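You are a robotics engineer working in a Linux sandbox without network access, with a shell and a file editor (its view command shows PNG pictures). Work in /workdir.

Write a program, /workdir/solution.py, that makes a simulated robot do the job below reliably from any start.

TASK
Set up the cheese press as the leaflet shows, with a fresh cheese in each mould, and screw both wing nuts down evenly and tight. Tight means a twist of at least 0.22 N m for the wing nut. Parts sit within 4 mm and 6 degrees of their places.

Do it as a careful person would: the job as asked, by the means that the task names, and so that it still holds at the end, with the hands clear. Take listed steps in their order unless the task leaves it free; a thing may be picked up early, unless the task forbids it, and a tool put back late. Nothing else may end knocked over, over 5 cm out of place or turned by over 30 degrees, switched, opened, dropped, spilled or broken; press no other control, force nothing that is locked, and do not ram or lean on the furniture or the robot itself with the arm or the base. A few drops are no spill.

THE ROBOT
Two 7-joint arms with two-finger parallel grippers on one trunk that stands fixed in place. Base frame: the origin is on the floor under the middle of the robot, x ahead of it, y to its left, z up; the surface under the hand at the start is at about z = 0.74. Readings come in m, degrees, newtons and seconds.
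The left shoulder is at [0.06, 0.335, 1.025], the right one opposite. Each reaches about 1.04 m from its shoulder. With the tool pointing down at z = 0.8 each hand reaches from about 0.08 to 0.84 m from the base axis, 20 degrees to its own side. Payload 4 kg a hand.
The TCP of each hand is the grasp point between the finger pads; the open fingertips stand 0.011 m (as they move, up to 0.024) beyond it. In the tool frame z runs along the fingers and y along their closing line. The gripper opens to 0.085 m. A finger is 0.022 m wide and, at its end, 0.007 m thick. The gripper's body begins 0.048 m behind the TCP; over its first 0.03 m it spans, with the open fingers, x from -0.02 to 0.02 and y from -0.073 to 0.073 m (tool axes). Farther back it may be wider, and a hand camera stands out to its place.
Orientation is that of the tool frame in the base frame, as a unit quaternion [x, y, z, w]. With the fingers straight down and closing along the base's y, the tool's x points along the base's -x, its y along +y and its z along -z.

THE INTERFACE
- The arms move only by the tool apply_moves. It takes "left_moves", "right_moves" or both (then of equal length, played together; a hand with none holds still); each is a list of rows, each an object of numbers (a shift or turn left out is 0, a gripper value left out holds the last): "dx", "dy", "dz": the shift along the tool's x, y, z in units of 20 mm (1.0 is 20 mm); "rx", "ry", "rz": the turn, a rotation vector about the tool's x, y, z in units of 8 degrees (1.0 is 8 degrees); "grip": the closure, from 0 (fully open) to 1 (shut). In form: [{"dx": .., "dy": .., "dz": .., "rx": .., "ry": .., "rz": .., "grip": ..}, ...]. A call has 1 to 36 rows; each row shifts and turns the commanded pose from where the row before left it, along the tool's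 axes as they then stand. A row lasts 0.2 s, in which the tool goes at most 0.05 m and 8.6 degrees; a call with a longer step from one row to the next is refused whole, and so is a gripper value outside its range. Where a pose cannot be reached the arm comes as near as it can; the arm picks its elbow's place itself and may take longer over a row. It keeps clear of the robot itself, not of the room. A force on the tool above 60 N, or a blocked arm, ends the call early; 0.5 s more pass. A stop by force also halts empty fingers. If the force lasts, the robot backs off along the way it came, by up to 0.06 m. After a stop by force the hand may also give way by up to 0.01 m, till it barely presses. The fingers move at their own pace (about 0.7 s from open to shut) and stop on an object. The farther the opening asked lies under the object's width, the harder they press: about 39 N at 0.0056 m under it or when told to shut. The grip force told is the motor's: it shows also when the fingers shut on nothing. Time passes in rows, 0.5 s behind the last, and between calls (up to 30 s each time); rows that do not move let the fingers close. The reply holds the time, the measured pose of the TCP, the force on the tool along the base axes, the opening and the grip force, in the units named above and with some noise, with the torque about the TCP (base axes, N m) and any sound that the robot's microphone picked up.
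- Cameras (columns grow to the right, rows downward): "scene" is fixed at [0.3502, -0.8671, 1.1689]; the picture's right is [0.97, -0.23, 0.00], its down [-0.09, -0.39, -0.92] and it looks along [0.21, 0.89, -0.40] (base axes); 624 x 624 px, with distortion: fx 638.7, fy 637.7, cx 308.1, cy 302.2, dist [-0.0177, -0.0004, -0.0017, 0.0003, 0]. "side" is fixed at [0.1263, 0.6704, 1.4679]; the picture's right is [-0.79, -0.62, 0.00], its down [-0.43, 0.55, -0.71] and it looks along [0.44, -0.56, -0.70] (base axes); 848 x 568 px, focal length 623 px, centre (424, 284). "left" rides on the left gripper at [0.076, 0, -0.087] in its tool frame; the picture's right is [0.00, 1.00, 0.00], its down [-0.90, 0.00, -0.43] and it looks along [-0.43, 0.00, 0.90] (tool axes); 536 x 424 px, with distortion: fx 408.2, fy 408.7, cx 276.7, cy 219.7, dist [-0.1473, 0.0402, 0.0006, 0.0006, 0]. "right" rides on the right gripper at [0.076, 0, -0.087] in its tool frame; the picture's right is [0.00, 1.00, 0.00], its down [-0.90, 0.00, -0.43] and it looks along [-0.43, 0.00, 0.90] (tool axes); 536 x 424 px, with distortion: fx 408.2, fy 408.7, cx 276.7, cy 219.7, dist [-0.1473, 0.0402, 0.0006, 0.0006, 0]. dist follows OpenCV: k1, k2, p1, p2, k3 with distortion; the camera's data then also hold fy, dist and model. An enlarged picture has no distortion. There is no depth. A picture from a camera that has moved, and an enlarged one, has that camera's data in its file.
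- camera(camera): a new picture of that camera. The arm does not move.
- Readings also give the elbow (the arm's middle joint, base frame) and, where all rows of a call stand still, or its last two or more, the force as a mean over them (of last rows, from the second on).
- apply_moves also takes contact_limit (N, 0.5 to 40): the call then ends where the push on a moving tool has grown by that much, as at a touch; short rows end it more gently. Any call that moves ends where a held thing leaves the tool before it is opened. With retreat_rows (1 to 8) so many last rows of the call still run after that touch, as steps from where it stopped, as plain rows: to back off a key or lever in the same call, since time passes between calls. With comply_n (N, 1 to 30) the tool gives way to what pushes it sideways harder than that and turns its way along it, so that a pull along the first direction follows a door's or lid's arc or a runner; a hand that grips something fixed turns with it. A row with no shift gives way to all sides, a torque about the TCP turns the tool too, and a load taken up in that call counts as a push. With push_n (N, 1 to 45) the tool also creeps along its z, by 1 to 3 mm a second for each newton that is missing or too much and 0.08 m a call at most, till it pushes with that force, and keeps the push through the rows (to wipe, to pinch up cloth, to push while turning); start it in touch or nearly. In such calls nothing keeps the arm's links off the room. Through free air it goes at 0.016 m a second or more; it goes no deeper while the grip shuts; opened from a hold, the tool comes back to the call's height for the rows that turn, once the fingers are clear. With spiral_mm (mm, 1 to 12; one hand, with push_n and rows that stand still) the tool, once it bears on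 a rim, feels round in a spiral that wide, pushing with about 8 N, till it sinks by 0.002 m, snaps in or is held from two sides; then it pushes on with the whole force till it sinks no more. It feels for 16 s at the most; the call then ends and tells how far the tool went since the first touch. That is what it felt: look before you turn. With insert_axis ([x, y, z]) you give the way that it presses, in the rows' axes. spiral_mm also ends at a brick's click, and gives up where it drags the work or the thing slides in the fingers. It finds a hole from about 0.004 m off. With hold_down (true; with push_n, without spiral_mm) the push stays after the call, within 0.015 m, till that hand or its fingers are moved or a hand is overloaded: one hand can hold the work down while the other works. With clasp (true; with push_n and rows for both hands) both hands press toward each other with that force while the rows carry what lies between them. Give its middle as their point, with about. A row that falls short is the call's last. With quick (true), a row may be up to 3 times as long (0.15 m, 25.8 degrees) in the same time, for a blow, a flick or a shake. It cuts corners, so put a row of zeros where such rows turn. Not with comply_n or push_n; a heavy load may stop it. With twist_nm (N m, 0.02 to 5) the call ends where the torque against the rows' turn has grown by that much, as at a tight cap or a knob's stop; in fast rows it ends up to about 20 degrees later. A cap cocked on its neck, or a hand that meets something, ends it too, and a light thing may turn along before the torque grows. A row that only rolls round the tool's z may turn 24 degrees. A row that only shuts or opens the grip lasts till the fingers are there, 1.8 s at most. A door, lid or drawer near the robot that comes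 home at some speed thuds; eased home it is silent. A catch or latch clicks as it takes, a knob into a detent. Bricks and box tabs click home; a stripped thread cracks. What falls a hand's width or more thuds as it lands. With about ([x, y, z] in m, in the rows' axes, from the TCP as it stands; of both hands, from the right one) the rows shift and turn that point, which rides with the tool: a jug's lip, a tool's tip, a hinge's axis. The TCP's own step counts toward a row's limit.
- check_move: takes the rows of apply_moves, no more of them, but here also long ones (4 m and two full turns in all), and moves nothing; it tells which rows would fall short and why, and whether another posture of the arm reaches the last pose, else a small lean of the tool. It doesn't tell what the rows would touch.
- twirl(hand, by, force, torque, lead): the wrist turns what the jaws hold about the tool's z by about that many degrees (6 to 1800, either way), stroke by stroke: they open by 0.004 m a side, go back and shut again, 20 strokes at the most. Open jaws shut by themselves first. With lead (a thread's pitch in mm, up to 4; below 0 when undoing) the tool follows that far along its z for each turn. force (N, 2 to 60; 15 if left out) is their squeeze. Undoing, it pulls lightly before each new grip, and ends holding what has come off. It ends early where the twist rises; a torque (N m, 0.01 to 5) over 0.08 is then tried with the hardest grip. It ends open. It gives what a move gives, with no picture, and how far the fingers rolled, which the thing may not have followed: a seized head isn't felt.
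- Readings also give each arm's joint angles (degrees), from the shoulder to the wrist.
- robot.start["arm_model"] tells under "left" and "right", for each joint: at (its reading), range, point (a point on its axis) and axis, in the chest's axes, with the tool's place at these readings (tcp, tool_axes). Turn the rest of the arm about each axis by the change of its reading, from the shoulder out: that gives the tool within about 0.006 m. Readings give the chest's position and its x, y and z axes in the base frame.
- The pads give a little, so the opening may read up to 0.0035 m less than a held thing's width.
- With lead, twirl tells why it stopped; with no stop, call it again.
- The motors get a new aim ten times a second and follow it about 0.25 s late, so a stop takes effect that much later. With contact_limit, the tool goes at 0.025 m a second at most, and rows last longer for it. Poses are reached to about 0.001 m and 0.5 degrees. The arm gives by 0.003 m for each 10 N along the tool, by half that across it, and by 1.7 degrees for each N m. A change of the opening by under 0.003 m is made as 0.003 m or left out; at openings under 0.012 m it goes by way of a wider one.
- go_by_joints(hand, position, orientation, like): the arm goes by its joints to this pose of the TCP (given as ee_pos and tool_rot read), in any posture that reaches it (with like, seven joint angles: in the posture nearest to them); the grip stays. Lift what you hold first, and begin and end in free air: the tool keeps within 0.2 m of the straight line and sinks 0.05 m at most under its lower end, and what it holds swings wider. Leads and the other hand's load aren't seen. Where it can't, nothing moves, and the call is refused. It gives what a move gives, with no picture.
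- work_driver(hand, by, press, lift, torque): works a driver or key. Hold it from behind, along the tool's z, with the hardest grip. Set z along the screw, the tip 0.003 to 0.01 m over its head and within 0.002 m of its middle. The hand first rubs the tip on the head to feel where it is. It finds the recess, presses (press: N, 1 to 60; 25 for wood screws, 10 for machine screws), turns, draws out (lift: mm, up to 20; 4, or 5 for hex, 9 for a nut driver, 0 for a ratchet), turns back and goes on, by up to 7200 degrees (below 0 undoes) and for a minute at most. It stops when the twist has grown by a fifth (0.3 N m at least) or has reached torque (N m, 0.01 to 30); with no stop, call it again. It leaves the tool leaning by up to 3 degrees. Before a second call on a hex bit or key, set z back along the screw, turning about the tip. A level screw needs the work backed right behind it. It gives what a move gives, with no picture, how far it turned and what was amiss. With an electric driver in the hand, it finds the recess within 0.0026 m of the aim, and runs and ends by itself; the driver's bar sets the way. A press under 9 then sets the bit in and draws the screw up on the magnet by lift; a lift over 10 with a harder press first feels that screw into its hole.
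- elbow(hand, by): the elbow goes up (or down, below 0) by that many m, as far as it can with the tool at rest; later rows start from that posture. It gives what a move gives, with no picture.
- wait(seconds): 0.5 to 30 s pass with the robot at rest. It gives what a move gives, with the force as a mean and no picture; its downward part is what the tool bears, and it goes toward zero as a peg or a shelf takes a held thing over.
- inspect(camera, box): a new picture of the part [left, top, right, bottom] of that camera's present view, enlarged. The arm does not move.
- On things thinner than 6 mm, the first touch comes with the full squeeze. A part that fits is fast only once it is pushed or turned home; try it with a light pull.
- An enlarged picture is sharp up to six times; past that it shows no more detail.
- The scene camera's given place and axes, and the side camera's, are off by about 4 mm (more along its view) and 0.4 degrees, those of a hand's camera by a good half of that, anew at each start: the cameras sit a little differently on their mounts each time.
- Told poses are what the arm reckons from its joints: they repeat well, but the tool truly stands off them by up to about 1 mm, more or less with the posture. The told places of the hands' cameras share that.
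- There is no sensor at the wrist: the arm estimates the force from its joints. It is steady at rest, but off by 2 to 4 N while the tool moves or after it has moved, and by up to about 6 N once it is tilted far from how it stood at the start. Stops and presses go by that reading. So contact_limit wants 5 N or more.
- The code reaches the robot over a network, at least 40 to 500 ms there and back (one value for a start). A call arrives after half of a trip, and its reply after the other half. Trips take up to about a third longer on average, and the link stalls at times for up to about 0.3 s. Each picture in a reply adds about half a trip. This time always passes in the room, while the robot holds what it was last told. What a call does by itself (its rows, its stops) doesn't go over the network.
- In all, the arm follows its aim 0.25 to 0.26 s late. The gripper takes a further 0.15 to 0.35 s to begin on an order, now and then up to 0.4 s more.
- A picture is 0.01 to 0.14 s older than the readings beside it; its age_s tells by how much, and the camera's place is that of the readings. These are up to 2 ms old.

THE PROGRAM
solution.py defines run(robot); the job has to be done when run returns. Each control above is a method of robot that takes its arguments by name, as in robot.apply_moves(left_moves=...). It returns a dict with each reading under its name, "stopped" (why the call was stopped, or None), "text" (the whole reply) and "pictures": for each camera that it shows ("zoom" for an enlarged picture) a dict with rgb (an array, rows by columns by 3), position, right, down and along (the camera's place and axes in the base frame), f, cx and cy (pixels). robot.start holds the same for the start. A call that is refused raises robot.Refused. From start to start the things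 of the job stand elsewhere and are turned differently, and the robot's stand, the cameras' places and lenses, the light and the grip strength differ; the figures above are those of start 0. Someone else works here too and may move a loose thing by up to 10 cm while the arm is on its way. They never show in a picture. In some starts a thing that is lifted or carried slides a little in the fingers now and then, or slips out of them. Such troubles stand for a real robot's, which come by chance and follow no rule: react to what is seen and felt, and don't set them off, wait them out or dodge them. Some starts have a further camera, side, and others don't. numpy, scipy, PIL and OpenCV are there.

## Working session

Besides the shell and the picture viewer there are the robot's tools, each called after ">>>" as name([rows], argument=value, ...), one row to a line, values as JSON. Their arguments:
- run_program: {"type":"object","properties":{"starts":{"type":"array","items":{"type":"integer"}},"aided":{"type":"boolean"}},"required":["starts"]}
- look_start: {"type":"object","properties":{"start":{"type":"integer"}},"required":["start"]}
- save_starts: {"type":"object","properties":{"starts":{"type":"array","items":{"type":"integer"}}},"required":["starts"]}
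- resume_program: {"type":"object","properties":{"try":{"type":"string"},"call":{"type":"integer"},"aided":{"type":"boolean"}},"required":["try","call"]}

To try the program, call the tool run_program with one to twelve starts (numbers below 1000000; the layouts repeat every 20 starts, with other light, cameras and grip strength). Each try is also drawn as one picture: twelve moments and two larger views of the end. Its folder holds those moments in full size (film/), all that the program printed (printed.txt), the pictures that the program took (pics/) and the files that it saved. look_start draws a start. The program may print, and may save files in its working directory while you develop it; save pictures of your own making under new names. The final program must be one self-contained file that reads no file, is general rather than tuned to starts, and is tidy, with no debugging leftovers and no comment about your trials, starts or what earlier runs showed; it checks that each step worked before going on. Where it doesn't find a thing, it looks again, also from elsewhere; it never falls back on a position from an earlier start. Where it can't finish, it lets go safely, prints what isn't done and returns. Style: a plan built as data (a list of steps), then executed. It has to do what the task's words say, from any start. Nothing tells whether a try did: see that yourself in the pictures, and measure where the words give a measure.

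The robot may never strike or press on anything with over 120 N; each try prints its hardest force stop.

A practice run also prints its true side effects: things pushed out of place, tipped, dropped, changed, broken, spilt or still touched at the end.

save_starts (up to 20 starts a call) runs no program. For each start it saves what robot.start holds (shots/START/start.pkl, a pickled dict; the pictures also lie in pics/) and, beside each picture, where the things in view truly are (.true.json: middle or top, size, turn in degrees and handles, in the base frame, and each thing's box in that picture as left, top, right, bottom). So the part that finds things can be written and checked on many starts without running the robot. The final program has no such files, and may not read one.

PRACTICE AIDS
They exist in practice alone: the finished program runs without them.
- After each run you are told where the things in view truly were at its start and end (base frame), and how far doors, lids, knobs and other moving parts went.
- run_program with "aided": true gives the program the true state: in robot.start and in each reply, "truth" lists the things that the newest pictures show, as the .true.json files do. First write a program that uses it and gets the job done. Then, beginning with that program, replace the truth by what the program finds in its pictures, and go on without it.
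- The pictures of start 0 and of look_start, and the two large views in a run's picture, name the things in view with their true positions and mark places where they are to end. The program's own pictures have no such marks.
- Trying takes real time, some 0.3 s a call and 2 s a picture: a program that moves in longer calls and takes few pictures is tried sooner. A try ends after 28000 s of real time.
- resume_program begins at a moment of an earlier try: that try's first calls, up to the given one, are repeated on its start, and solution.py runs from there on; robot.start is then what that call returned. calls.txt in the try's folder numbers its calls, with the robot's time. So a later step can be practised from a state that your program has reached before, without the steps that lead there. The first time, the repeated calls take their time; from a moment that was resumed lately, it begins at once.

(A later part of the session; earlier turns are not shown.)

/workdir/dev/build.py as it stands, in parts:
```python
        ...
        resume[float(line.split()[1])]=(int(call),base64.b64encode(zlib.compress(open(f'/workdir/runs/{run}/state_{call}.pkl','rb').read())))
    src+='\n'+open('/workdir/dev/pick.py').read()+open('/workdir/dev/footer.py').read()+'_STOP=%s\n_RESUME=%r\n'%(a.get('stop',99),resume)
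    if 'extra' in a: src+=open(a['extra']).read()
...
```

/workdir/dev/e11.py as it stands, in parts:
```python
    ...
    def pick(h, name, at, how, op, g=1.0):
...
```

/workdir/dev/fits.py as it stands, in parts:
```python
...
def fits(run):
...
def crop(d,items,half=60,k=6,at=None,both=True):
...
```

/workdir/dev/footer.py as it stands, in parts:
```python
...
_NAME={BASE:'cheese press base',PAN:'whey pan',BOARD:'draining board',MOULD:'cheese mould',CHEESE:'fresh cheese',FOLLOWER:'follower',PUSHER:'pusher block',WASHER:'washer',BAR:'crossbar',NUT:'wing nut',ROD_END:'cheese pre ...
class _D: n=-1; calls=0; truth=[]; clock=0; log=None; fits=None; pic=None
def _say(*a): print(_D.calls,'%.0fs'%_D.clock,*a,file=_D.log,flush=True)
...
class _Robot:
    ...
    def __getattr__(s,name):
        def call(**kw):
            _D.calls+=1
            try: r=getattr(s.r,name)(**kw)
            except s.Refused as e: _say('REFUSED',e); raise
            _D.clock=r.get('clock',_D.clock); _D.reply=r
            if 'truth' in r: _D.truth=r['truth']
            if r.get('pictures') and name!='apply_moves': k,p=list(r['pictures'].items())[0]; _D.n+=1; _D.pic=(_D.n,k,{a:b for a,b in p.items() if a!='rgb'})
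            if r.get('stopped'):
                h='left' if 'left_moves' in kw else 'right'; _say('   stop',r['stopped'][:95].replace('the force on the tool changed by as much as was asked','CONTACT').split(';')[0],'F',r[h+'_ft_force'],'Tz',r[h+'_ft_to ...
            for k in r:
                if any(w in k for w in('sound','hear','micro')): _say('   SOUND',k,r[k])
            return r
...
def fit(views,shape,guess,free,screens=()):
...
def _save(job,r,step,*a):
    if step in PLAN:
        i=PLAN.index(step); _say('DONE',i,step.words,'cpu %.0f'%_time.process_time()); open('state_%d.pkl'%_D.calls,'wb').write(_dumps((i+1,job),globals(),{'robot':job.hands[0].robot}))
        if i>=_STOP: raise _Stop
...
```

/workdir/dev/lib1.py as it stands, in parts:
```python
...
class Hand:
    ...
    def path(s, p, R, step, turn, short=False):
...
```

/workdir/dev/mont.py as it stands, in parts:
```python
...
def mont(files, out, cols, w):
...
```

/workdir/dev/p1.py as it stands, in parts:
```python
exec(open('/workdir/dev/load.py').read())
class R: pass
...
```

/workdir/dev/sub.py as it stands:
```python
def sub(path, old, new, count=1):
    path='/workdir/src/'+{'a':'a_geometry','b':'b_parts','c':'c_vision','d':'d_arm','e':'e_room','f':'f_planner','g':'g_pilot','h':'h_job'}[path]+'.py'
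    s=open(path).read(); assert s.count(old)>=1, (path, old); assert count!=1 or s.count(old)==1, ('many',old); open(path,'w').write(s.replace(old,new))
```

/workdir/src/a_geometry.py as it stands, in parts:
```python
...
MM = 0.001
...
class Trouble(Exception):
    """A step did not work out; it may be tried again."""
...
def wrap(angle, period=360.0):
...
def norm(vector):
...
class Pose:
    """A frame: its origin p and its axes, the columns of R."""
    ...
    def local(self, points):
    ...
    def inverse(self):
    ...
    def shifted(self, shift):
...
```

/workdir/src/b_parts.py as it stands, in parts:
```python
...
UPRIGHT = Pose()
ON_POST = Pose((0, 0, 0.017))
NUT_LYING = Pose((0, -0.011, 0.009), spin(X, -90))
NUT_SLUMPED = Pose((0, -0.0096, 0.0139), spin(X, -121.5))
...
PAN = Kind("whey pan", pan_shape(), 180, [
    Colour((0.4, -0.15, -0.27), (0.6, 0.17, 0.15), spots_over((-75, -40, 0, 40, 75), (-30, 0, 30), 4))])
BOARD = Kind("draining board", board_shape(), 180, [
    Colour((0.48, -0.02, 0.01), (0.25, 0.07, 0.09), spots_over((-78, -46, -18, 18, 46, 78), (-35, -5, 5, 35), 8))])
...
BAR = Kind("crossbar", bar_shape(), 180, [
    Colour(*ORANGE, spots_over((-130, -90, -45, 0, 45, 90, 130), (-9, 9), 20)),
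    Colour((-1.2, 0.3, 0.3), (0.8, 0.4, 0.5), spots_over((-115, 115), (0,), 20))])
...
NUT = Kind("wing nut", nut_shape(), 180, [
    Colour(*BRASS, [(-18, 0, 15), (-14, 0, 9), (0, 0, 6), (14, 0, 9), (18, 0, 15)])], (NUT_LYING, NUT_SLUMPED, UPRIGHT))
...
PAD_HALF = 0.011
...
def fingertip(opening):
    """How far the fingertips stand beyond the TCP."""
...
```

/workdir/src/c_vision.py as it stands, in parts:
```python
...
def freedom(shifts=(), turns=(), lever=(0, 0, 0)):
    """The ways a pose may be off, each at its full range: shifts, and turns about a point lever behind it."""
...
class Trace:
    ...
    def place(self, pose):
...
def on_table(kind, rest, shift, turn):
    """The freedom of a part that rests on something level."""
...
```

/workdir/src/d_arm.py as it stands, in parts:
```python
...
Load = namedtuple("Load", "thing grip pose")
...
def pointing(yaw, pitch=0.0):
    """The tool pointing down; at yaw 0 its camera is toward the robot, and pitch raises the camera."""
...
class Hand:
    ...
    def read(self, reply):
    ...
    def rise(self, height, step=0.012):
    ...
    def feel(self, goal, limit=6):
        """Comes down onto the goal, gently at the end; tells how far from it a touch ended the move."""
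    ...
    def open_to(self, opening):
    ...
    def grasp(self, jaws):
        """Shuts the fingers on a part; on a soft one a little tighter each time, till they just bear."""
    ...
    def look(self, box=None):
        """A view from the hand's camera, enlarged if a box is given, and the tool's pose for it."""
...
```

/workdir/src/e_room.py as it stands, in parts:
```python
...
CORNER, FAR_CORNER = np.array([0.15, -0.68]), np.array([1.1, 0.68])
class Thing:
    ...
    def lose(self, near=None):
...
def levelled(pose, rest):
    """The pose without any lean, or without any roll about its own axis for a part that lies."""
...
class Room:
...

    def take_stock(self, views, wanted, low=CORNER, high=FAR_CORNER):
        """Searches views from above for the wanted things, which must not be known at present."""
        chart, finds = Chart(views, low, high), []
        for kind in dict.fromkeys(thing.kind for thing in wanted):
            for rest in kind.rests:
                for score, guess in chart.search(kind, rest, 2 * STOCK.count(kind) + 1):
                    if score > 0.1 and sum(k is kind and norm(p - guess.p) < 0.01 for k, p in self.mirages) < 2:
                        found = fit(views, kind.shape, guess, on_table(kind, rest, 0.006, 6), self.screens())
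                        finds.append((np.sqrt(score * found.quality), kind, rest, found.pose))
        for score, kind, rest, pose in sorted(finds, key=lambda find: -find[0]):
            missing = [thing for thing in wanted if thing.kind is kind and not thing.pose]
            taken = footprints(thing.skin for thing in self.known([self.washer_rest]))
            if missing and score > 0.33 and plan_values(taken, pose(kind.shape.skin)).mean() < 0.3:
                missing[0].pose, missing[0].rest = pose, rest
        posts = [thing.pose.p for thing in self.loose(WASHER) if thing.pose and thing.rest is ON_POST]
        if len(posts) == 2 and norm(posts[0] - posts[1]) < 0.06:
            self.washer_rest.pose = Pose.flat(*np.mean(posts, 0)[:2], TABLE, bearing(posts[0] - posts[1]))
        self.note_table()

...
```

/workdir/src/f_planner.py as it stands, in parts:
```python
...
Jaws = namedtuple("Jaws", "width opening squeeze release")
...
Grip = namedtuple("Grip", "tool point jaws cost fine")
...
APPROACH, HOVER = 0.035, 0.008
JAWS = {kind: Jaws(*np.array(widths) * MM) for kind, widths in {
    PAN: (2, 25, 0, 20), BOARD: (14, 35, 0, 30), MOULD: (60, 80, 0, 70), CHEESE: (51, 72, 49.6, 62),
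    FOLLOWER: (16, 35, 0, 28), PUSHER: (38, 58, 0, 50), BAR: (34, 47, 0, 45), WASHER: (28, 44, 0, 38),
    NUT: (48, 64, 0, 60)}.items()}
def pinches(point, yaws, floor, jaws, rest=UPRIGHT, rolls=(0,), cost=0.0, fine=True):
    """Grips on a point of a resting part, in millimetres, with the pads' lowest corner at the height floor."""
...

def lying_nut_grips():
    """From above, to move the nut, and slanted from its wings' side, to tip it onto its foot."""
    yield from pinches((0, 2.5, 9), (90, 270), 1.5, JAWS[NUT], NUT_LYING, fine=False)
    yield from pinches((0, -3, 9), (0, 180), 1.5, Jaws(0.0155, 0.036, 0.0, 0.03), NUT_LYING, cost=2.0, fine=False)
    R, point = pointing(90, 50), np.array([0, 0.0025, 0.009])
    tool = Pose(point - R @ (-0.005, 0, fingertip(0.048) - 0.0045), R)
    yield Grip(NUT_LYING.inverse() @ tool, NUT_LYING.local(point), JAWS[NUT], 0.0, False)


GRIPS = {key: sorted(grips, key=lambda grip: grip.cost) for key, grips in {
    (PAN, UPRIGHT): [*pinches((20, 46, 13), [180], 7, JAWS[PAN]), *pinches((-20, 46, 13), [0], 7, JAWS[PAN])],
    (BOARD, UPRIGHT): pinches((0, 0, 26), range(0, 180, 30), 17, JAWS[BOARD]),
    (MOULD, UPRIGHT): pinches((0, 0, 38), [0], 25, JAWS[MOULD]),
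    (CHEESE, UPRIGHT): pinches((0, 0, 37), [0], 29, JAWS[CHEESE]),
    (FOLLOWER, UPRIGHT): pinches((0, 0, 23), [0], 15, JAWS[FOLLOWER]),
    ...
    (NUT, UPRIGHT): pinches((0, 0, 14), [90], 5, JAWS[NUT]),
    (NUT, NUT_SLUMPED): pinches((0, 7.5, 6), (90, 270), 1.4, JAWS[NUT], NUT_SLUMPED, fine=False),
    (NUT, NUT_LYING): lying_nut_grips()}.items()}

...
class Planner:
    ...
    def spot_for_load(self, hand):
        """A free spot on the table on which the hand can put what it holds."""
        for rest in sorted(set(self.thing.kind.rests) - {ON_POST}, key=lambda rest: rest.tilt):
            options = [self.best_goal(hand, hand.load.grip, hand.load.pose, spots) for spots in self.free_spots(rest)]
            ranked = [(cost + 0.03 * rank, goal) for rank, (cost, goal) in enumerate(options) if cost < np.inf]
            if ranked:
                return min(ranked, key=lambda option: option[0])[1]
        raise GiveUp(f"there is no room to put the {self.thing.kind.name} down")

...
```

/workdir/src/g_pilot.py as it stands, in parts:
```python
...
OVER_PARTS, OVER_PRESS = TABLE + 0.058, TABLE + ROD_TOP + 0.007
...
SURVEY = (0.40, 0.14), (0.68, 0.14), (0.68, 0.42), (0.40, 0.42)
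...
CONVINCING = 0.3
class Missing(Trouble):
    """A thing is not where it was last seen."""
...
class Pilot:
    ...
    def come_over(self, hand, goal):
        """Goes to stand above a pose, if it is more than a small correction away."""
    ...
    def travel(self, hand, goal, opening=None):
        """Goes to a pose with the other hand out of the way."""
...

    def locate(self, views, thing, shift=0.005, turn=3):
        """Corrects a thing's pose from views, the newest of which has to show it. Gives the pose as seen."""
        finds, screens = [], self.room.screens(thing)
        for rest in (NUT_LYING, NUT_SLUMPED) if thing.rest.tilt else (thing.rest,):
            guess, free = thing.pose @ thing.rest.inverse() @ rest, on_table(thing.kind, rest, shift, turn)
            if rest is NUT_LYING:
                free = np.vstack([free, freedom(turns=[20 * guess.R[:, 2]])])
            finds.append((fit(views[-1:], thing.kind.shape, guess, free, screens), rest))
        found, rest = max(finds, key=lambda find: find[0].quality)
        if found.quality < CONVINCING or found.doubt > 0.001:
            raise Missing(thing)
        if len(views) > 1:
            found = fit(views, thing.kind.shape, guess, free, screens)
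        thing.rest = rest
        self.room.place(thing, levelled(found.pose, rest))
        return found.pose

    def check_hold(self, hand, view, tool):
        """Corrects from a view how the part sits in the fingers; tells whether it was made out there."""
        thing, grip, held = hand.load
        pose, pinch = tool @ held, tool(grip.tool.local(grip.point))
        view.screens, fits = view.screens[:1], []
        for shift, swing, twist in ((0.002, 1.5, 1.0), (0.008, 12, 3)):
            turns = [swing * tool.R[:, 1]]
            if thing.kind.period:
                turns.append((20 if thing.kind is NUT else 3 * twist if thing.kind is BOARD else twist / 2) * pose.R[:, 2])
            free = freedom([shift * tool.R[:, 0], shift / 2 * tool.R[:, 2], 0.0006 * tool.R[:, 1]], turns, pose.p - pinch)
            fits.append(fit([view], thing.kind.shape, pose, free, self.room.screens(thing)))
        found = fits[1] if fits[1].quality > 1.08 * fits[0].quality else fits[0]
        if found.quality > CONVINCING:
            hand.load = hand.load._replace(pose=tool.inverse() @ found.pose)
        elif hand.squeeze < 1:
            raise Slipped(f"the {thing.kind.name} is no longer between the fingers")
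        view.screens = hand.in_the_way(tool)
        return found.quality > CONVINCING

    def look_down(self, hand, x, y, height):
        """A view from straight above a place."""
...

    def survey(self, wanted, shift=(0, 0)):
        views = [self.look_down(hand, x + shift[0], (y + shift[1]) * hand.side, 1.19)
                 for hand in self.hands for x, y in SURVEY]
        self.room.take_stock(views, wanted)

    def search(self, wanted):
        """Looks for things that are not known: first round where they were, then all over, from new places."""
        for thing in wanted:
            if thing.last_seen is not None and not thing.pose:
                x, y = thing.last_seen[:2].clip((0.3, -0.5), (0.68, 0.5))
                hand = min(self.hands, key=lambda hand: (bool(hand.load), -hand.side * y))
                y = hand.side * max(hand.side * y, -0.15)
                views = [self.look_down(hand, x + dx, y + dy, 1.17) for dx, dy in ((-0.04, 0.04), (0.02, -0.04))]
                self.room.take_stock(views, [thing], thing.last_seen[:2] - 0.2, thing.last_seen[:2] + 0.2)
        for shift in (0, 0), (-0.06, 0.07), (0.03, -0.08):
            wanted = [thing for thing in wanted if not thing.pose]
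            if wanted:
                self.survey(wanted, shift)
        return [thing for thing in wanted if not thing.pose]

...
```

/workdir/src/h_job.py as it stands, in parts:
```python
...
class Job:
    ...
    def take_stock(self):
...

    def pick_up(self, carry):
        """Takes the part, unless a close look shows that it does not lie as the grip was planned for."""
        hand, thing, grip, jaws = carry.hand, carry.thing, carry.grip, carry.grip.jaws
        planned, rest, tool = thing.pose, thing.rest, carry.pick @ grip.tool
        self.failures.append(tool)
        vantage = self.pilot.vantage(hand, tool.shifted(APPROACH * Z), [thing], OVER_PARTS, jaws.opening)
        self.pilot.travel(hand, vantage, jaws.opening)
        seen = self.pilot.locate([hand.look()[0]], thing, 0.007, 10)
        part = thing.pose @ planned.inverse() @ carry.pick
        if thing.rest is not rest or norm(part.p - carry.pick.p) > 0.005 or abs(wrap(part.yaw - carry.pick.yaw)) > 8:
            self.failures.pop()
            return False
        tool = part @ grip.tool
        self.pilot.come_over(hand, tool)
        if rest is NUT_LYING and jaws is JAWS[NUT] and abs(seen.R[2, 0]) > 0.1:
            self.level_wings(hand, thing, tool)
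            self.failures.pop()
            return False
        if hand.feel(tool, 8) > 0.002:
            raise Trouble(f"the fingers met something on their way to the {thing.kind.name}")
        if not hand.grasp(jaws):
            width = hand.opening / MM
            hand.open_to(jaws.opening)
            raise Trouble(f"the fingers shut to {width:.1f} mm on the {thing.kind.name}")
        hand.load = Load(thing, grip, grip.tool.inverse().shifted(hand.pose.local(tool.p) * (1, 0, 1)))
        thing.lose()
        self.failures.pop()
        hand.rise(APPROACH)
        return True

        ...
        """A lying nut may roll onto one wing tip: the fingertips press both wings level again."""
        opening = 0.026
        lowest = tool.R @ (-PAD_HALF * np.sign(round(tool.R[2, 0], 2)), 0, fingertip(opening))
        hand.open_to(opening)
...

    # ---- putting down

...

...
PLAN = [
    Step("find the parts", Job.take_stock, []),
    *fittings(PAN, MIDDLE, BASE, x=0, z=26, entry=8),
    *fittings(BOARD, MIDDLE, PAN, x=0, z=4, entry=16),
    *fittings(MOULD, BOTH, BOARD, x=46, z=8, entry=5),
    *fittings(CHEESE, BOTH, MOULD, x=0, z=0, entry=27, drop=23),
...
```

```bash
cd /workdir; python - <<'E'
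import sys; sys.path.insert(0,'/workdir/dev')
from sub import sub
sub('f','''    (NUT, NUT_SLUMPED): pinches((0, 7.5, 6), (90, 270), 1.4, JAWS[NUT], NUT_SLUMPED, fine=False),
''','')
sub('f','''for rest in sorted(set(self.thing.kind.rests) - {ON_POST}, key=lambda rest: rest.tilt):''','''for rest in (UPRIGHT, NUT_LYING) if self.thing.kind is NUT else (UPRIGHT,):''')
s=open('/workdir/src/f_planner.py').read()
a=s.index('def lying_nut_grips'); b=s.index('GRIPS = {')
s=s[:a]+'''def lying_nut_grips():
    """From above, to move the nut, and slanted from its wings' side, to tip it onto its foot.

    The pads go right down to the table, since the nut may have rolled onto one wing tip.
    """
    yield from pinches((0, 5, 9), (90, 270), 0.5, JAWS[NUT], NUT_LYING, fine=False)
    yield from pinches((0, -3, 9), (0, 180), 1.5, Jaws(0.0155, 0.036, 0.0, 0.03), NUT_LYING, cost=2.0, fine=False)
    R, corner = pointing(90, 50), np.array([0, 0.0055, 0.0004])
    tool = Pose(corner - R @ (-PAD_HALF, 0, fingertip(0.048)), R)
    yield Grip(NUT_LYING.inverse() @ tool, np.array([0, 0, 0.016]), JAWS[NUT], 0.0, False)


'''+s[b:]
open('/workdir/src/f_planner.py','w').write(s)
s=open('/workdir/src/g_pilot.py').read()
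a=s.index('    def locate('); b=s.index('    def check_hold')
s=s[:a]+'''    def locate(self, views, thing, shift=0.005, turn=3):
        """Corrects a thing's pose from views, the newest of which has to show it."""
        free, screens = on_table(thing.kind, thing.rest, shift, turn), self.room.screens(thing)
        if thing.rest.tilt:
            free = np.vstack([free, freedom(turns=[20 * thing.pose.R[:, 2]])])
        found = fit(views[-1:], thing.kind.shape, thing.pose, free, screens)
        if found.quality < CONVINCING or found.doubt > 0.001:
            raise Missing(thing)
        if len(views) > 1:
            found = fit(views, thing.kind.shape, thing.pose, free, screens)
        self.room.place(thing, levelled(found.pose, thing.rest))

'''+s[b:]
s=s.replace('''    def survey(self, wanted, shift=(0, 0)):
        views = [self.look_down(hand, x + shift[0], (y + shift[1]) * hand.side, 1.19)
                 for hand in self.hands for x, y in SURVEY]
        self.room.take_stock(views, wanted)

''','')
s=s.replace('''self.room.take_stock(views, [thing], thing.last_seen''','''self.room.take_stock(views, [thing], 0.33, thing.last_seen''')
s=s.replace('''        for shift in (0, 0), (-0.06, 0.07), (0.03, -0.08):
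            wanted = [thing for thing in wanted if not thing.pose]
            if wanted:
                self.survey(wanted, shift)
''','''        for ahead, outward, least in (0, 0, 0.33), (-0.06, 0.07, 0.29), (0.03, -0.08, 0.25):
            wanted = [thing for thing in wanted if not thing.pose]
            if wanted:
                views = [self.look_down(hand, x + ahead, (y + outward) * hand.side, 1.19)
                         for hand in self.hands for x, y in SURVEY]
                self.room.take_stock(views, wanted, least)
''')
open('/workdir/src/g_pilot.py','w').write(s)
sub('e','def take_stock(self, views, wanted, low=CORNER, high=FAR_CORNER):','def take_stock(self, views, wanted, least, low=CORNER, high=FAR_CORNER):')
sub('e','score > 0.33 and','score > least and')
sub('e','''                        finds.append((np.sqrt(score * found.quality), kind, rest, found.pose))
''','''                        taken_for = NUT_LYING if rest is NUT_SLUMPED else rest
                        pose = found.pose @ rest.inverse() @ taken_for
                        finds.append((np.sqrt(score * found.quality), kind, taken_for, pose))
''')
s=open('/workdir/src/h_job.py').read()
a=s.index('    def pick_up(self, carry):'); b=s.index('    # ---- putting down')
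s=s[:a]+'''    def pick_up(self, carry):
        """Takes the part, unless a close look shows it too far off for the grip that was planned."""
        hand, thing, grip, jaws = carry.hand, carry.thing, carry.grip, carry.grip.jaws
        planned, tool = thing.pose, carry.pick @ grip.tool
        self.failures.append(tool)
        vantage = self.pilot.vantage(hand, tool.shifted(APPROACH * Z), [thing], OVER_PARTS, jaws.opening)
        self.pilot.travel(hand, vantage, jaws.opening)
        self.pilot.locate([hand.look()[0]], thing, 0.007, 10)
        part = thing.pose @ planned.inverse() @ carry.pick
        if norm(part.p - carry.pick.p) > 0.007 or abs(wrap(part.yaw - carry.pick.yaw)) > 9:
            self.failures.pop()
            return False
        tool = part @ grip.tool
        self.pilot.come_over(hand, tool)
        if hand.feel(tool, 8) > 0.002:
            raise Trouble(f"the fingers met something on their way to the {thing.kind.name}")
        if not hand.grasp(jaws):
            width = hand.opening
            hand.open_to(jaws.opening)
            if width < jaws.width / 2:
                raise Missing(thing)
            raise Trouble(f"the fingers shut to {width / MM:.1f} mm on the {thing.kind.name}")
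        hand.load = Load(thing, grip, grip.tool.inverse().shifted(hand.pose.local(tool.p) * (1, 0, 1)))
        thing.lose()
        self.failures.pop()
        hand.rise(APPROACH)
        return True

'''+s[b:]
open('/workdir/src/h_job.py','w').write(s)
s=open('/workdir/dev/footer.py').read()
s=s.replace("            _D.calls+=1\n","            _D.calls+=1; _D.since+=1\n            if _D.since>_D.guard: _say('GUARD'); print('GUARD'); raise _Stop\n").replace("class _D: ","class _D: since=0; guard=170; ").replace("i=PLAN.index(step);","i=PLAN.index(step); _D.since=0; _D.guard=250 if i>14 else 170;")
open('/workdir/dev/footer.py','w').write(s)
E
python - <<'E'
exec(open('/workdir/dev/load.py').read())
g=[g for g in GRIPS[NUT,NUT_LYING] if abs((NUT_LYING@g.tool).R[2,2]+.643)<.01][0]; t=NUT_LYING@g.tool
for x in (-1,1): print(t(np.array([x*PAD_HALF,0,fingertip(.048)]))*1000, g.tool(np.array([x*PAD_HALF,0,fingertip(.048)]))*1000)
E
python dev/p1.py 0 7 2 | sed -E 's/ (mou|che|fol|pus)[LR]:[0-1]\.[0-9](\/10)?//g'; python dev/build.py resume=023_start0:299 extra=dev/x2.py
```

```text
[0.  5.5 0.4] [ 0.   8.6 16.5]
[-0.   -8.64 17.25] [-0.   -8.25  2.36]
0 15s panL:0.3 boaR:0.1 croR:2.7/20 wasR:0.5 wasR:1.5/10 nutR~:1.2/50[3s] nutR:0.1 nutR~:0.7 nutL~:0.9/50 nutL:0.1
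7 15s panL:0.3 boaL:0.2 croR~:1.3/7 croL:1.2 wasR:0.9/10 wasL:1.2/10 nutR~:1.0/50[3s] nutR:1.2/20[3s] nutR~:0.7 nutL~:1.0/50 nutL:0.1
2 22s panL:0.3 boaL:0.4 mouL~:2.2/30 croR:0.7 wasR:0.5 wasR:0.7 nutR~:0.8[5s] nutL~:1.6/50[4s] nutR:0.2[3s] nutR~:2.1/20 nutL~:1.6/50 nutL:0.1
```

```bash
cd /workdir; python - <<'E'
import sys; sys.path.insert(0,'/workdir/dev')
from sub import sub
sub('g','''        for shift, swing, twist in ((0.002, 1.5, 1.0), (0.008, 12, 3)):
            turns = [swing * tool.R[:, 1]]
            if thing.kind.period:
                turns.append((20 if thing.kind is NUT else 3 * twist if thing.kind is BOARD else twist / 2) * pose.R[:, 2])
''','''        twists = TWISTS.get(thing.kind, (0, 0)) if pose.tilt < 45 else (0, 0)
        for shift, swing, twist in zip((0.002, 0.008), (1.5, 12), twists):
            turns = [swing * tool.R[:, 1], twist * pose.R[:, 2]] if twist else [swing * tool.R[:, 1]]
''')
sub('g','''CONVINCING = 0.3
''','''CONVINCING = 0.3
# How far a held part may turn about its own axis: as a rule, and when it has slid.
TWISTS = {PAN: (0.5, 1.5), BAR: (0.5, 1.5), BOARD: (3, 9), NUT: (20, 20)}
''')
E
python dev/build.py resume=023_start0:299 extra=dev/x2.py
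```

```text
(no output)
```

>>> resume_program(try="023_start0", call=299, aided=true)

```text
start 0: the program ran to its end; ended at 1696 s after 449 calls; force stops 0; side effects: none; picture: runs/027_start0/film.png
truly, at the start (base frame, m): cheese press base middle [0.609, 0.029, 0.819], turned -89.0 degrees; whey pan middle [0.471, 0.118, 0.75], turned -93.0 degrees; draining board middle [0.448, -0.094, 0.758], turned -96.0 degrees; cheese mould middle [0.457, 0.278, 0.765], turned -74.0 degrees; fresh cheese middle [0.504, 0.411, 0.762], turned -9.0 degrees; follower middle [0.749, 0.202, 0.755], turned -89.0 degrees; pusher block middle [0.7, -0.249, 0.755], turned 70.0 degrees; washer middle [0.609, -0.221, 0.759], turned -87.0 degrees; cheese mould middle [0.598, 0.394, 0.765], turned -21.0 degrees; fresh cheese middle [0.583, 0.232, 0.762], turned -120.0 degrees; follower middle [0.429, 0.428, 0.755], turned 78.0 degrees; pusher block middle [0.534, -0.27, 0.755], turned -80.0 degrees; washer middle [0.611, -0.271, 0.759], turned -87.0 degrees; crossbar middle [0.751, -0.016, 0.75], turned 90.0 degrees; wing nut middle [0.715, -0.353, 0.749], turned 65.0 degrees; wing nut middle [0.536, -0.405, 0.749], turned 165.0 degrees
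truly, at the end (base frame, m): cheese press base middle [0.613, 0.029, 0.819], turned -87.0 degrees; whey pan middle [0.614, 0.03, 0.776], turned -88.0 degrees; draining board middle [0.615, 0.029, 0.788], turned -88.0 degrees; cheese mould middle [0.618, -0.017, 0.803], turned -107.0 degrees; follower middle [0.619, -0.017, 0.837], turned -147.0 degrees; pusher block middle [0.615, 0.076, 0.849], turned 104.0 degrees; washer middle [0.608, 0.144, 0.886], turned 7.0 degrees; cheese mould middle [0.614, 0.076, 0.803], turned 11.0 degrees; follower middle [0.614, 0.076, 0.837], turned 110.0 degrees; pusher block middle [0.62, -0.017, 0.848], turned -48.0 degrees; washer middle [0.62, -0.086, 0.885], turned -79.0 degrees; crossbar middle [0.614, 0.03, 0.873], turned -87.0 degrees; wing nut middle [0.608, 0.144, 0.899], turned -96.0 degrees; wing nut middle [0.619, -0.086, 0.898], turned -117.0 degrees; washer rest middle [0.61, -0.247, 0.751], turned -87.0 degrees; leaflet middle [0.92, 0.104, 0.873], turned -87.0 degrees
fit the left wing nut: the wing nut slipped out of the fingers
fit the left wing nut: the wing nut is not where it was
fit the left wing nut: the wing nut slipped out of the fingers
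fit the left wing nut: the wing nut lies 5.0 mm off its place
draw both nuts snug: the right arm stopped: stopped in row 3 (right hand): the held thing left the tool; the commanded pose is now the measured one
draw both nuts snug: the right arm stopped: stopped in row 3 (right hand): the held thing left the tool; the commanded pose is now the measured one
draw both nuts snug: the right arm stopped: stopped in row 3 (right hand): the held thing left the tool; the commanded pose is now the measured one
draw both nuts snug: the right arm stopped: stopped in row 4 (right hand): the held thing left the tool; the commanded pose is now the measured one
draw both nuts snug: the right arm stopped: stopped in row 4 (right hand): the held thing left the tool; the commanded pose is now the measured one
draw both nuts snug: the right arm stopped: stopped in row 3 (right hand): the held thing left the tool; the commanded pose is now the measured one
draw both nuts snug: the right arm stopped: stopped in row 4 (right hand): the held thing left the tool; the commanded pose is now the measured one
draw both nuts snug: the right arm stopped: stopped in row 4 (right hand): the held thing left the tool; the commanded pose is now the measured one
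draw both nuts snug: the right arm stopped: stopped in row 3 (right hand): the held thing left the tool; the commanded pose is now the measured one
draw both nuts snug: the right arm stopped: stopped in row 3 (right hand): the held thing left the tool; the commanded pose is now the measured one
draw both nuts snug: the right arm stopped: stopped in row 5 (right hand): the held thing left the tool; the commanded pose is now the measured one
draw both nuts snug: the right arm stopped: stopped in row 4 (right hand): the held thing left the tool; the commanded pose is now the measured one
Traceback (most recent call last):
  File "solution.py", line 1805, in run
    for step in PLAN[first:]: job.perform(step,setbacks)
                              ~~~~~~~~~~~^^^^^^^^^^^^^^^
  File "solution.py", line 1781, in g
    r=f(s,*a,**k)
  File "solution.py", line 1671, in perform
    raise GiveUp(f"it went wrong {TRIES} times")
<run_path>.GiveUp: it went wrong 12 times
```

```bash
cd /workdir; L=runs/027_start0/log.txt; grep -nE "pick|held|ENGAGED|not at|TROUBLE|DONE|stock|confirm|replan" $L | head -62 | cut -c1-190; grep -E "stroke" $L | cut -c1-120 | awk 'NR<6 || NR%3==0' | head -30
```

```text
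1:299 0s  pick wing nut right cost 11.2 (538 -392 762) yaw 75 lean 50 -> (430 -37 766) yaw -90 lean 40 table
4:306 611s    held 0.0481 38.8
10:313 628s  pick wing nut right cost 0.1 (430 -50 766) yaw -90 lean 0 -> (613 -86 921) yaw -88 lean 0 fine
13:319 642s    held 0.0481 38.3
22:325 655s not at 3 the wing nut stays 2.8 mm above its place (3.1 -1.8 2.8) [[0.715, -0.353, 0.749], [0.615, -0.088, 0.909]]
27:330 667s not at 2.5 the wing nut stays 2.9 mm above its place (2.8 -1.0 3.0) [[0.715, -0.353, 0.749], [0.615, -0.087, 0.909]]
32:335 679s not at 2 the wing nut stays 2.6 mm above its place (3.0 -1.2 3.0) [[0.715, -0.353, 0.749], [0.615, -0.088, 0.909]]
37:340 690s not at 1.5 the wing nut stays 2.9 mm above its place (2.5 -1.2 2.9) [[0.715, -0.353, 0.749], [0.615, -0.087, 0.909]]
42:345 702s ENGAGED at 1 (1.9 -0.3 -0.2)
43:349 707s    #10 confirm wing nut q 0.52 seen 0.63 doubt 0.73 dist 166 moved (-0.1 -1.3 -1.5) (0.0 0.0 -0.5) err(-1.2 -0.3 -1.6) dyaw -2.3 tilt 0.0/0
45:349 707s DONE 14 fit the right wing nut cpu 9
46:349 707s  pick wing nut right cost 20.7 (719 -355 762) yaw 154 lean 0 -> (430 -45 762) yaw -90 lean 0 table
49:355 724s    held 0.0476 38.9
55:361 738s  pick wing nut left cost 10.8 (430 -34 762) yaw 90 lean 50 -> (430 37 766) yaw 90 lean 40 table
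58:368 760s    stop stopped in row 3 (left hand): the held thing left the tool F [-0.3, -0.8, 0.3] Tz 0.43
59:368 760s TROUBLE Slipped the wing nut slipped out of the fingers
60:375 776s  stock wing n:(-0.3 -0.6 1.0)
61:375 776s  pick wing nut left cost 11.0 (424 -29 762) yaw 101 lean 50 -> (430 37 766) yaw 90 lean 40 table
64:382 798s    held 0.0481 39.0
71:388 811s  pick wing nut left cost 0.1 (430 53 766) yaw 93 lean 0 -> (605 144 921) yaw -133 lean 0 fine
74:394 823s    held 0.0476 37.9
82:400 839s ENGAGED at 3 (4.9 9.4 1.2)
83:404 842s    #23 confirm wing nut q 0.18 seen 0.68 doubt 1.16 dist 167 moved (2.3 1.0 0.4) (0.0 0.0 -0.8) err(-90.8 41.7 158.3) dyaw 7.6 tilt 0.0/120
84:404 842s TROUBLE Missing the wing nut is not where it was
85:408 849s  stock wing n:(1.0 3.1 1.0)
86:408 849s  pick wing nut left cost 22.9 (705 104 765) yaw -170 lean 0 -> (429 47 765) yaw 150 lean 0 table
89:414 868s    held 0.0188 39.0
95:420 881s  pick wing nut left cost 11.0 (439 61 762) yaw 60 lean 50 -> (430 37 766) yaw 90 lean 40 table
98:426 898s    stop stopped in row 4 (left hand): the held thing left the tool F [-0.7, -0.8, -0.3] Tz -0.17
99:426 898s TROUBLE Slipped the wing nut slipped out of the fingers
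100:432 910s  stock wing n:(1.3 3.5 1.0)
101:432 910s  pick wing nut left cost 11.0 (439 73 762) yaw 66 lean 50 -> (430 37 766) yaw 90 lean 40 table
104:438 929s    held 0.0481 38.3
111:444 942s  pick wing nut left cost 0.1 (430 51 766) yaw 90 lean 0 -> (607 144 921) yaw -133 lean 0 fine
114:451 954s    held 0.0481 38.4
122:457 969s not at 3 the wing nut stays 2.3 mm above its place (2.8 -1.3 2.7) [[0.611, 0.142, 0.909], [0.614, -0.087, 0.906]]
127:462 981s ENGAGED at 2.5 (2.9 -0.9 2.6)
128:466 986s    #39 confirm wing nut q 0.39 seen 0.63 doubt 0.81 dist 166 moved (1.6 -0.1 -0.1) (0.0 0.0 -5.7) err(-0.4 1.0 -3.2) dyaw -4.3 tilt 0.0/8
129:466 986s TROUBLE Trouble the wing nut lies 5.0 mm off its place
130:467 987s  pick wing nut left cost 0.1 (612 143 921) yaw 104 lean 0 -> (607 144 921) yaw -133 lean 0 fine
133:473 997s    held 0.0476 38.6
141:479 1010s ENGAGED at 3 (0.2 -1.1 -4.1)
142:483 1015s    #43 confirm wing nut q 0.53 seen 0.68 doubt 0.66 dist 164 moved (0.6 -0.5 -1.0) (0.0 0.0 2.9) err(-0.2 1.7 -2.1) dyaw -0.3 tilt 0.0/0
144:483 1015s DONE 15 fit the left wing nut cpu 30
178:550 1201s DONE 16 run the right wing nut down cpu 32
212:617 1391s DONE 17 run the left wing nut down cpu 34
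235:671 1571s    stop stopped in row 3 (right hand): the held thing left the tool F [-1.1, 0.0, -2.6] Tz 0.05
236:671 1571s TROUBLE Trouble the right arm stopped: stopped in row 3 (right hand): the held thing left the tool; the commanded pose is now the measured one
240:678 1587s    stop stopped in row 3 (right hand): the held thing left the tool F [0.1, 1.9, -1.6] Tz -0.15
241:678 1587s TROUBLE Trouble the right arm stopped: stopped in row 3 (right hand): the held thing left the tool; the commanded pose is now the measured one
245:685 1598s    stop stopped in row 3 (right hand): the held thing left the tool F [-0.5, -0.9, -0.5] Tz -0.08
246:685 1598s TROUBLE Trouble the right arm stopped: stopped in row 3 (right hand): the held thing left the tool; the commanded pose is now the measured one
250:692 1609s    stop stopped in row 4 (right hand): the held thing left the tool F [0.0, 0.3, -1.3] Tz -0.05
251:692 1609s TROUBLE Trouble the right arm stopped: stopped in row 4 (right hand): the held thing left the tool; the commanded pose is now the measured one
255:699 1619s    stop stopped in row 4 (right hand): the held thing left the tool F [0.4, 1.4, -1.5] Tz 0.05
256:699 1619s TROUBLE Trouble the right arm stopped: stopped in row 4 (right hand): the held thing left the tool; the commanded pose is now the measured one
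260:706 1630s    stop stopped in row 3 (right hand): the held thing left the tool F [-0.2, 0.5, 0.0] Tz -0.12
261:706 1630s TROUBLE Trouble the right arm stopped: stopped in row 3 (right hand): the held thing left the tool; the commanded pose is now the measured one
265:713 1641s    stop stopped in row 4 (right hand): the held thing left the tool F [-1.2, -0.1, -1.6] Tz 0.03
266:713 1641s TROUBLE Trouble the right arm stopped: stopped in row 4 (right hand): the held thing left the tool; the commanded pose is now the measured one
270:720 1652s    stop stopped in row 4 (right hand): the held thing left the tool F [-1.6, 0.8, -1.8] Tz -0.04
271:720 1652s TROUBLE Trouble the right arm stopped: stopped in row 4 (right hand): the held thing left the tool; the commanded pose is now the measured one
490 1033s  stroke y -86 (1843.2 20.0 0.6) z 894.11 twist 0.00 err(0.3 -0.4 0.4) dyaw -1.5 tilt 0.0/0
496 1050s  stroke y -86 (1701.7 20.0 0.6) z 893.48 twist 0.00 err(0.6 0.1 -0.2) dyaw -2.9 tilt 0.0/0
502 1067s  stroke y -86 (1522.0 20.0 0.6) z 892.86 twist 0.00 err(0.7 0.1 0.2) dyaw -3.0 tilt 0.0/0
508 1084s  stroke y -86 (1340.8 20.0 0.6) z 892.22 twist 0.00 err(0.4 -0.2 -0.5) dyaw -2.8 tilt 0.0/0
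514 1101s  stroke y -86 (1158.2 20.0 0.6) z 891.59 twist 0.00 err(0.3 -0.0 -0.1) dyaw -3.1 tilt 0.0/0
520 1118s  stroke y -86 (975.0 20.0 0.6) z 890.95 twist 0.00 err(0.1 0.3 0.2) dyaw -3.2 tilt 0.0/0
538 1169s  stroke y -86 (425.5 20.0 0.6) z 889.04 twist 0.00 err(0.1 0.2 0.3) dyaw -3.3 tilt 0.0/0
557 1220s  stroke y 145 (1843.2 20.0 0.6) z 894.06 twist 0.00 err(0.6 1.4 -0.6) dyaw -0.2 tilt 0.0/0
575 1271s  stroke y 145 (1324.9 20.0 0.6) z 892.17 twist 0.00 err(-1.4 0.7 -0.5) dyaw -3.2 tilt 0.0/0
593 1322s  stroke y 145 (782.5 20.0 0.6) z 890.29 twist 0.00 err(-1.5 1.2 -0.4) dyaw -3.2 tilt 0.0/0
611 1376s  stroke y 144 (240.3 20.0 0.6) z 888.41 twist 0.00 err(-1.7 0.4 -1.3) dyaw -2.3 tilt 0.0/0
633 1442s  stroke y 145 (90.0 2.5 0.3) z 887.89 twist 0.00 err(-0.6 1.3 -0.8) dyaw -0.7 tilt 0.0/0
656 1520s  stroke y -86 (90.0 2.5 0.3) z 887.37 twist 0.23 err(0.4 -1.3 -0.3) dyaw -2.8 tilt 0.0/0
```

```bash
cd /workdir; L=runs/027_start0/log.txt; sed -n '16,22p;39,42p;56,58p;75,83p;115,128p;134,141p' $L | cut -c1-170; echo; sed -n '212,240p' $L | cut -c1-170
```

```text
321 647s    #4 locate washer q 0.77 seen 0.83 doubt 0.14 dist 148 moved (-1.7 0.9 0.0) (0.0 0.0 0.0) err(0.2 -0.1 -0.0) tilt 0.0/0
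321 647s    #4 locate rod q 0.63 seen 1.44 doubt 0.25 dist 134 moved (0.1 -0.4 0.0) (0.0 0.0 0.0) err(0.8 0.2 -0.0)
323 651s    stop stopped in row 10 (right hand): CONTACT F [-3.0, -0.5, 1.1] Tz -0.02
323 651s    feel off (0.4 0.7 3.4) rot (-0.2 -0.2 0.0) F [-3.  -0.5  1.1]
325 655s    #5 check_hold wing nut q 0.46 seen 0.60 doubt 0.50 dist 139 moved (-0.7 0.4 -0.1) (0.3 0.5 -1.1) err(-0.9 -0.6 -0.5) dyaw -1.8 tilt 0.8/0
325 655s    #5 check_hold wing nut q 0.47 seen 0.60 doubt 0.71 dist 139 moved (-1.4 0.8 -0.4) (1.2 2.0 -0.0) err(-1.2 -0.4 -0.9) dyaw -0.7 tilt 2.6/0
325 655s not at 3 the wing nut stays 2.8 mm above its place (3.1 -1.8 2.8) [[0.715, -0.353, 0.749], [0.615, -0.088, 0.909]]
343 699s    feel off (-1.4 -0.7 0.5) rot (-0.3 -0.1 0.0) F [-1.9 -0.9 -1.5]
345 702s    #9 check_hold wing nut q 0.47 seen 0.60 doubt 0.51 dist 140 moved (-0.2 0.1 -0.1) (0.1 0.2 -0.4) err(-1.1 0.0 -1.0) dyaw -1.8 tilt 0.8/0
345 702s    #9 check_hold wing nut q 0.47 seen 0.60 doubt 0.72 dist 140 moved (-0.5 0.3 -0.4) (0.6 1.0 0.2) err(-1.3 0.1 -1.4) dyaw -1.2 tilt 1.7/0
345 702s ENGAGED at 1 (1.9 -0.3 -0.2)
364 752s    #14 locate wing nut q 0.59 seen 0.63 doubt 0.36 dist 194 moved (-1.4 -0.5 0.0) (-0.0 -14.9 3.3) err(0.2 0.0 -0.1) dyaw 0.1 tilt 90.4/90
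365 756s    feel off (-0.4 1.2 -0.9) rot (0.2 0.2 0.1) F [-0.1 -0.7  1.4]
368 760s    stop stopped in row 3 (left hand): the held thing left the tool F [-0.3, -0.8, 0.3] Tz 0.43
396 830s    #21 check_hold wing nut q 0.28 seen 0.59 doubt 0.60 dist 140 moved (0.0 0.2 0.2) (0.2 -0.2 -1.2) err(-4.0 -3.4 -0.9) dyaw -1.7 tilt 0.7/2
396 830s    #21 check_hold wing nut q 0.46 seen 0.62 doubt 0.71 dist 140 moved (2.6 2.6 -1.7) (-3.0 2.9 -6.2) err(-0.8 -0.4 -2.8) dyaw -6.7 tilt 3.8/2
396 830s    #21 locate washer q 0.77 seen 0.82 doubt 0.14 dist 149 moved (2.7 -0.2 0.0) (0.0 0.0 0.0) err(-0.5 0.8 -0.0) tilt 0.0/0
396 830s    #21 locate rod q 0.62 seen 1.44 doubt 0.27 dist 135 moved (-1.2 -0.0 0.0) (0.0 0.0 0.0) err(0.9 1.0 -0.0)
398 835s    feel off (0.3 0.1 2.4) rot (-0.0 -0.3 0.0) F [1.8 0.2 3.4]
400 839s    #22 check_hold wing nut q 0.52 seen 0.60 doubt 0.54 dist 139 moved (-0.2 0.6 -0.1) (-0.1 -0.0 1.9) err(0.0 0.9 -1.9) dyaw -3.7 tilt 0.2/4
400 839s    #22 check_hold wing nut q 0.52 seen 0.60 doubt 0.81 dist 139 moved (-0.3 0.8 -0.8) (-0.4 -0.2 1.8) err(-0.1 1.2 -2.6) dyaw -3.8 tilt 0.5/4
400 839s ENGAGED at 3 (4.9 9.4 1.2)
404 842s    #23 confirm wing nut q 0.18 seen 0.68 doubt 1.16 dist 167 moved (2.3 1.0 0.4) (0.0 0.0 -0.8) err(-90.8 41.7 158.3) dyaw 7.6 tilt 0.0/120
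453 961s    #36 check_hold wing nut q 0.45 seen 0.59 doubt 0.54 dist 139 moved (-0.4 -0.2 -0.4) (0.0 -0.0 1.8) err(-1.0 0.3 -1.1) dyaw 0.4 tilt 0.3/1
453 961s    #36 check_hold wing nut q 0.44 seen 0.59 doubt 0.87 dist 139 moved (-1.1 -0.9 -3.0) (1.1 -1.0 2.0) err(-1.9 -0.6 -3.8) dyaw 0.6 tilt 1.7/1
453 961s    #36 locate washer q 0.75 seen 0.82 doubt 0.15 dist 148 moved (1.0 0.3 0.0) (0.0 0.0 0.0) err(-0.7 1.1 0.0) tilt 0.0/0
453 961s    #36 locate rod q 0.66 seen 1.51 doubt 0.25 dist 135 moved (-1.1 -0.2 0.0) (0.0 0.0 0.0) err(-0.3 1.0 -0.0)
455 965s    feel off (0.5 0.3 3.6) rot (-0.0 0.1 -0.0) F [-1.8  1.7  4.6]
457 969s    #37 check_hold wing nut q 0.47 seen 0.60 doubt 0.50 dist 140 moved (-0.1 0.1 -0.4) (0.2 0.0 -0.1) err(-1.0 1.7 -0.9) dyaw 0.4 tilt 0.3/0
457 969s    #37 check_hold wing nut q 0.48 seen 0.64 doubt 0.72 dist 140 moved (-0.2 0.9 -2.3) (4.4 1.2 5.1) err(-0.9 1.7 -2.9) dyaw 5.5 tilt 4.6/0
457 969s not at 3 the wing nut stays 2.3 mm above its place (2.8 -1.3 2.7) [[0.611, 0.142, 0.909], [0.614, -0.087, 0.906]]
460 977s    stop stopped in row 9 (left hand): CONTACT F [-1.8, 1.7, 3.5] Tz 0.29
460 977s    feel off (-0.1 0.0 3.4) rot (-0.0 -0.1 0.3) F [-1.8  1.7  3.5]
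462 981s    #38 check_hold wing nut q 0.47 seen 0.60 doubt 0.53 dist 140 moved (0.2 -0.4 -0.6) (0.3 0.1 2.8) err(0.1 0.5 -1.4) dyaw 2.4 tilt 0.2/0
462 981s    #38 check_hold wing nut q 0.49 seen 0.62 doubt 0.80 dist 140 moved (-0.3 1.0 -2.0) (4.0 1.0 -3.7) err(-0.2 1.1 -2.8) dyaw -4.1 tilt 3.9/0
462 981s ENGAGED at 2.5 (2.9 -0.9 2.6)
466 986s    #39 confirm wing nut q 0.39 seen 0.63 doubt 0.81 dist 166 moved (1.6 -0.1 -0.1) (0.0 0.0 -5.7) err(-0.4 1.0 -3.2) dyaw -4.3 tilt 0.0/8
475 1003s    #41 check_hold wing nut q 0.43 seen 0.58 doubt 0.57 dist 139 moved (-0.8 -1.3 0.5) (-0.1 0.1 1.1) err(-1.7 -1.0 -4.6) dyaw -5.4 tilt 0.1/7
475 1003s    #41 check_hold wing nut q 0.43 seen 0.59 doubt 0.73 dist 139 moved (-0.4 -0.9 1.4) (-0.9 0.8 0.9) err(-1.3 -0.5 -3.7) dyaw -5.5 tilt 1.0/7
475 1003s    #41 locate washer q 0.79 seen 0.77 doubt 0.15 dist 147 moved (1.1 0.3 0.0) (0.0 0.0 0.0) err(-0.8 1.1 0.0) tilt 0.0/0
475 1003s    #41 locate rod q 0.58 seen 1.44 doubt 0.28 dist 134 moved (-1.1 -0.1 0.0) (0.0 0.0 0.0) err(-0.4 1.2 -0.0)
477 1007s    feel off (0.2 -0.3 0.6) rot (0.1 -0.0 0.1) F [-2.1  0.1  3.5]
479 1010s    #42 check_hold wing nut q 0.49 seen 0.61 doubt 0.57 dist 139 moved (-0.3 1.8 0.5) (0.4 0.1 14.3) err(-0.7 2.4 -5.1) dyaw -3.3 tilt 0.5/0
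479 1010s    #42 check_hold wing nut q 0.52 seen 0.59 doubt 0.81 dist 139 moved (-0.2 1.5 1.3) (3.8 1.0 11.8) err(-0.4 1.4 -4.2) dyaw -5.8 tilt 3.9/0
479 1010s ENGAGED at 3 (0.2 -1.1 -4.1)

617 1391s DONE 17 run the left wing nut down cpu 34
620 1401s    #66 locate wing nut q 0.51 seen 0.67 doubt 0.16 dist 163 moved (5.7 1.4 0.0) (0.0 0.0 1.1) err(0.4 -0.5 -0.5) dyaw -1.6 tilt 0.0/0
621 1404s    feel off (-0.3 0.9 -0.3) rot (0.1 0.0 -0.0) F [-0.2 -0.9  3.5]
625 1417s  stroke y -87 (90.0 2.5 0.3) z 887.89 twist 0.00 err(0.4 -0.5 0.2) dyaw -3.4 tilt 0.0/0
628 1426s    #67 locate wing nut q 0.51 seen 0.62 doubt 0.19 dist 164 moved (-4.8 -0.8 0.0) (0.0 0.0 6.0) err(-0.6 1.3 -0.5) dyaw 3.2 tilt 0.0/0
629 1430s    feel off (-0.5 -0.2 -0.0) rot (0.2 -0.1 0.1) F [-0.7  0.4  2.4]
633 1442s  stroke y 145 (90.0 2.5 0.3) z 887.89 twist 0.00 err(-0.6 1.3 -0.8) dyaw -0.7 tilt 0.0/0
636 1454s    #68 locate wing nut q 0.54 seen 0.61 doubt 0.17 dist 163 moved (4.6 2.2 0.0) (0.0 0.0 4.7) err(0.2 0.9 0.2) dyaw 1.2 tilt 0.0/0
637 1457s    feel off (0.6 0.3 -0.2) rot (0.2 0.1 -0.1) F [-1.   1.6  0.9]
641 1469s  stroke y -85 (90.0 2.5 0.3) z 887.58 twist 0.00 err(0.2 0.9 -0.1) dyaw -3.5 tilt 0.0/0
644 1479s    #69 locate wing nut q 0.35 seen 0.67 doubt 0.23 dist 164 moved (-2.5 0.9 0.0) (0.0 0.0 -11.5) err(1.5 4.4 -0.8) dyaw -12.2 tilt 0.0/0
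645 1482s    feel off (0.2 -0.1 -0.5) rot (-0.1 -0.2 0.0) F [-1.5  0.6  0.6]
649 1496s  stroke y 148 (89.9 2.5 0.3) z 887.58 twist 0.00 err(1.5 4.4 -1.1) dyaw 5.9 tilt 0.0/0
652 1506s    #70 locate wing nut q 0.53 seen 0.61 doubt 0.17 dist 163 moved (2.7 -2.1 0.0) (0.0 0.0 5.1) err(0.4 -1.3 -0.1) dyaw 1.6 tilt 0.0/0
653 1509s    feel off (0.6 0.1 -1.1) rot (-0.2 -0.2 0.1) F [0.7 0.1 2.4]
655 1518s    stop stopped in row 28 (right hand): the torque grew by the amount asked F [1.3, 2.7, -1.1] Tz 0.13
656 1520s  stroke y -86 (90.0 2.5 0.3) z 887.37 twist 0.23 err(0.4 -1.3 -0.3) dyaw -2.8 tilt 0.0/0
659 1530s    #71 locate wing nut q 0.45 seen 0.64 doubt 0.19 dist 162 moved (-4.5 -1.1 0.0) (0.0 0.0 -7.8) err(-0.3 1.2 -1.1) dyaw -1.9 tilt 0.0/0
660 1533s    feel off (-0.3 -0.2 -0.8) rot (0.1 0.1 -0.1) F [ 0.3 -0.1  1.5]
664 1546s  stroke y 145 (89.7 2.5 0.3) z 887.27 twist 0.00 err(-0.3 1.2 -0.4) dyaw -3.3 tilt 0.0/0
667 1557s    #72 locate wing nut q 0.51 seen 0.66 doubt 0.16 dist 163 moved (3.8 0.8 0.0) (0.0 0.0 5.1) err(-0.3 -1.6 -0.3) dyaw 2.3 tilt 0.0/0
668 1560s    feel off (0.1 -0.1 -0.4) rot (-0.1 -0.1 -0.0) F [-2.2  0.6 -0.2]
670 1570s    stop stopped in row 29 (right hand): the torque grew by the amount asked F [-2.0, 2.7, 0.0] Tz 0.12
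671 1571s    stop stopped in row 3 (right hand): the held thing left the tool F [-1.1, 0.0, -2.6] Tz 0.05
671 1571s TROUBLE Trouble the right arm stopped: stopped in row 3 (right hand): the held thing left the tool; the commanded pose is now the measured one
674 1580s    #73 locate wing nut q 0.48 seen 0.64 doubt 0.18 dist 163 moved (0.5 1.1 0.0) (0.0 0.0 -2.5) err(0.2 0.4 -0.5) dyaw -1.4 tilt 0.0/0
675 1583s    feel off (0.8 0.3 -0.2) rot (-0.1 -0.1 0.0) F [-1.1  0.6  2. ]
677 1586s    stop stopped in row 7 (right hand): the torque grew by the amount asked F [-1.6, 0.1, 0.7] Tz 0.12
678 1587s    stop stopped in row 3 (right hand): the held thing left the tool F [0.1, 1.9, -1.6] Tz -0.15
```

```bash
cd /workdir
sed -n '72,73p' runs/027_start0/log.txt | cut -c1-170; python - <<'E'
exec(open('/workdir/dev/fits.py').read())
ims=[]
F=fits('027_start0')
for n,who in ((0,'locate'),(14,'locate'),(3,'locate'),(4,'check_hold'),(66,'locate'),(69,'locate')):
    D=[d for d in F if d['n']==n and d['who']==who and d['kind'] is NUT]
    if not D: print('none',n,[(d['who'],d['kind'].name) for d in F if d['n']==n]); continue
    d=D[0]; ims+=crop(d,[(d['shape'],d['fit'].pose,(0,255,0),d['screens'])],75,5)
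mont(ims,'/tmp/a.png',4,490)
E
```

```text
390 814s    #20 locate wing nut q 0.36 seen 0.68 doubt 0.20 dist 186 moved (0.6 -5.4 0.0) (0.0 0.0 5.0) err(-0.8 4.3 0.3) dyaw -0.4 tilt 0.0/0
391 819s    feel off (0.3 -0.3 0.2) rot (0.2 -0.1 -0.0) F [-1.1  1.   0.1]
```

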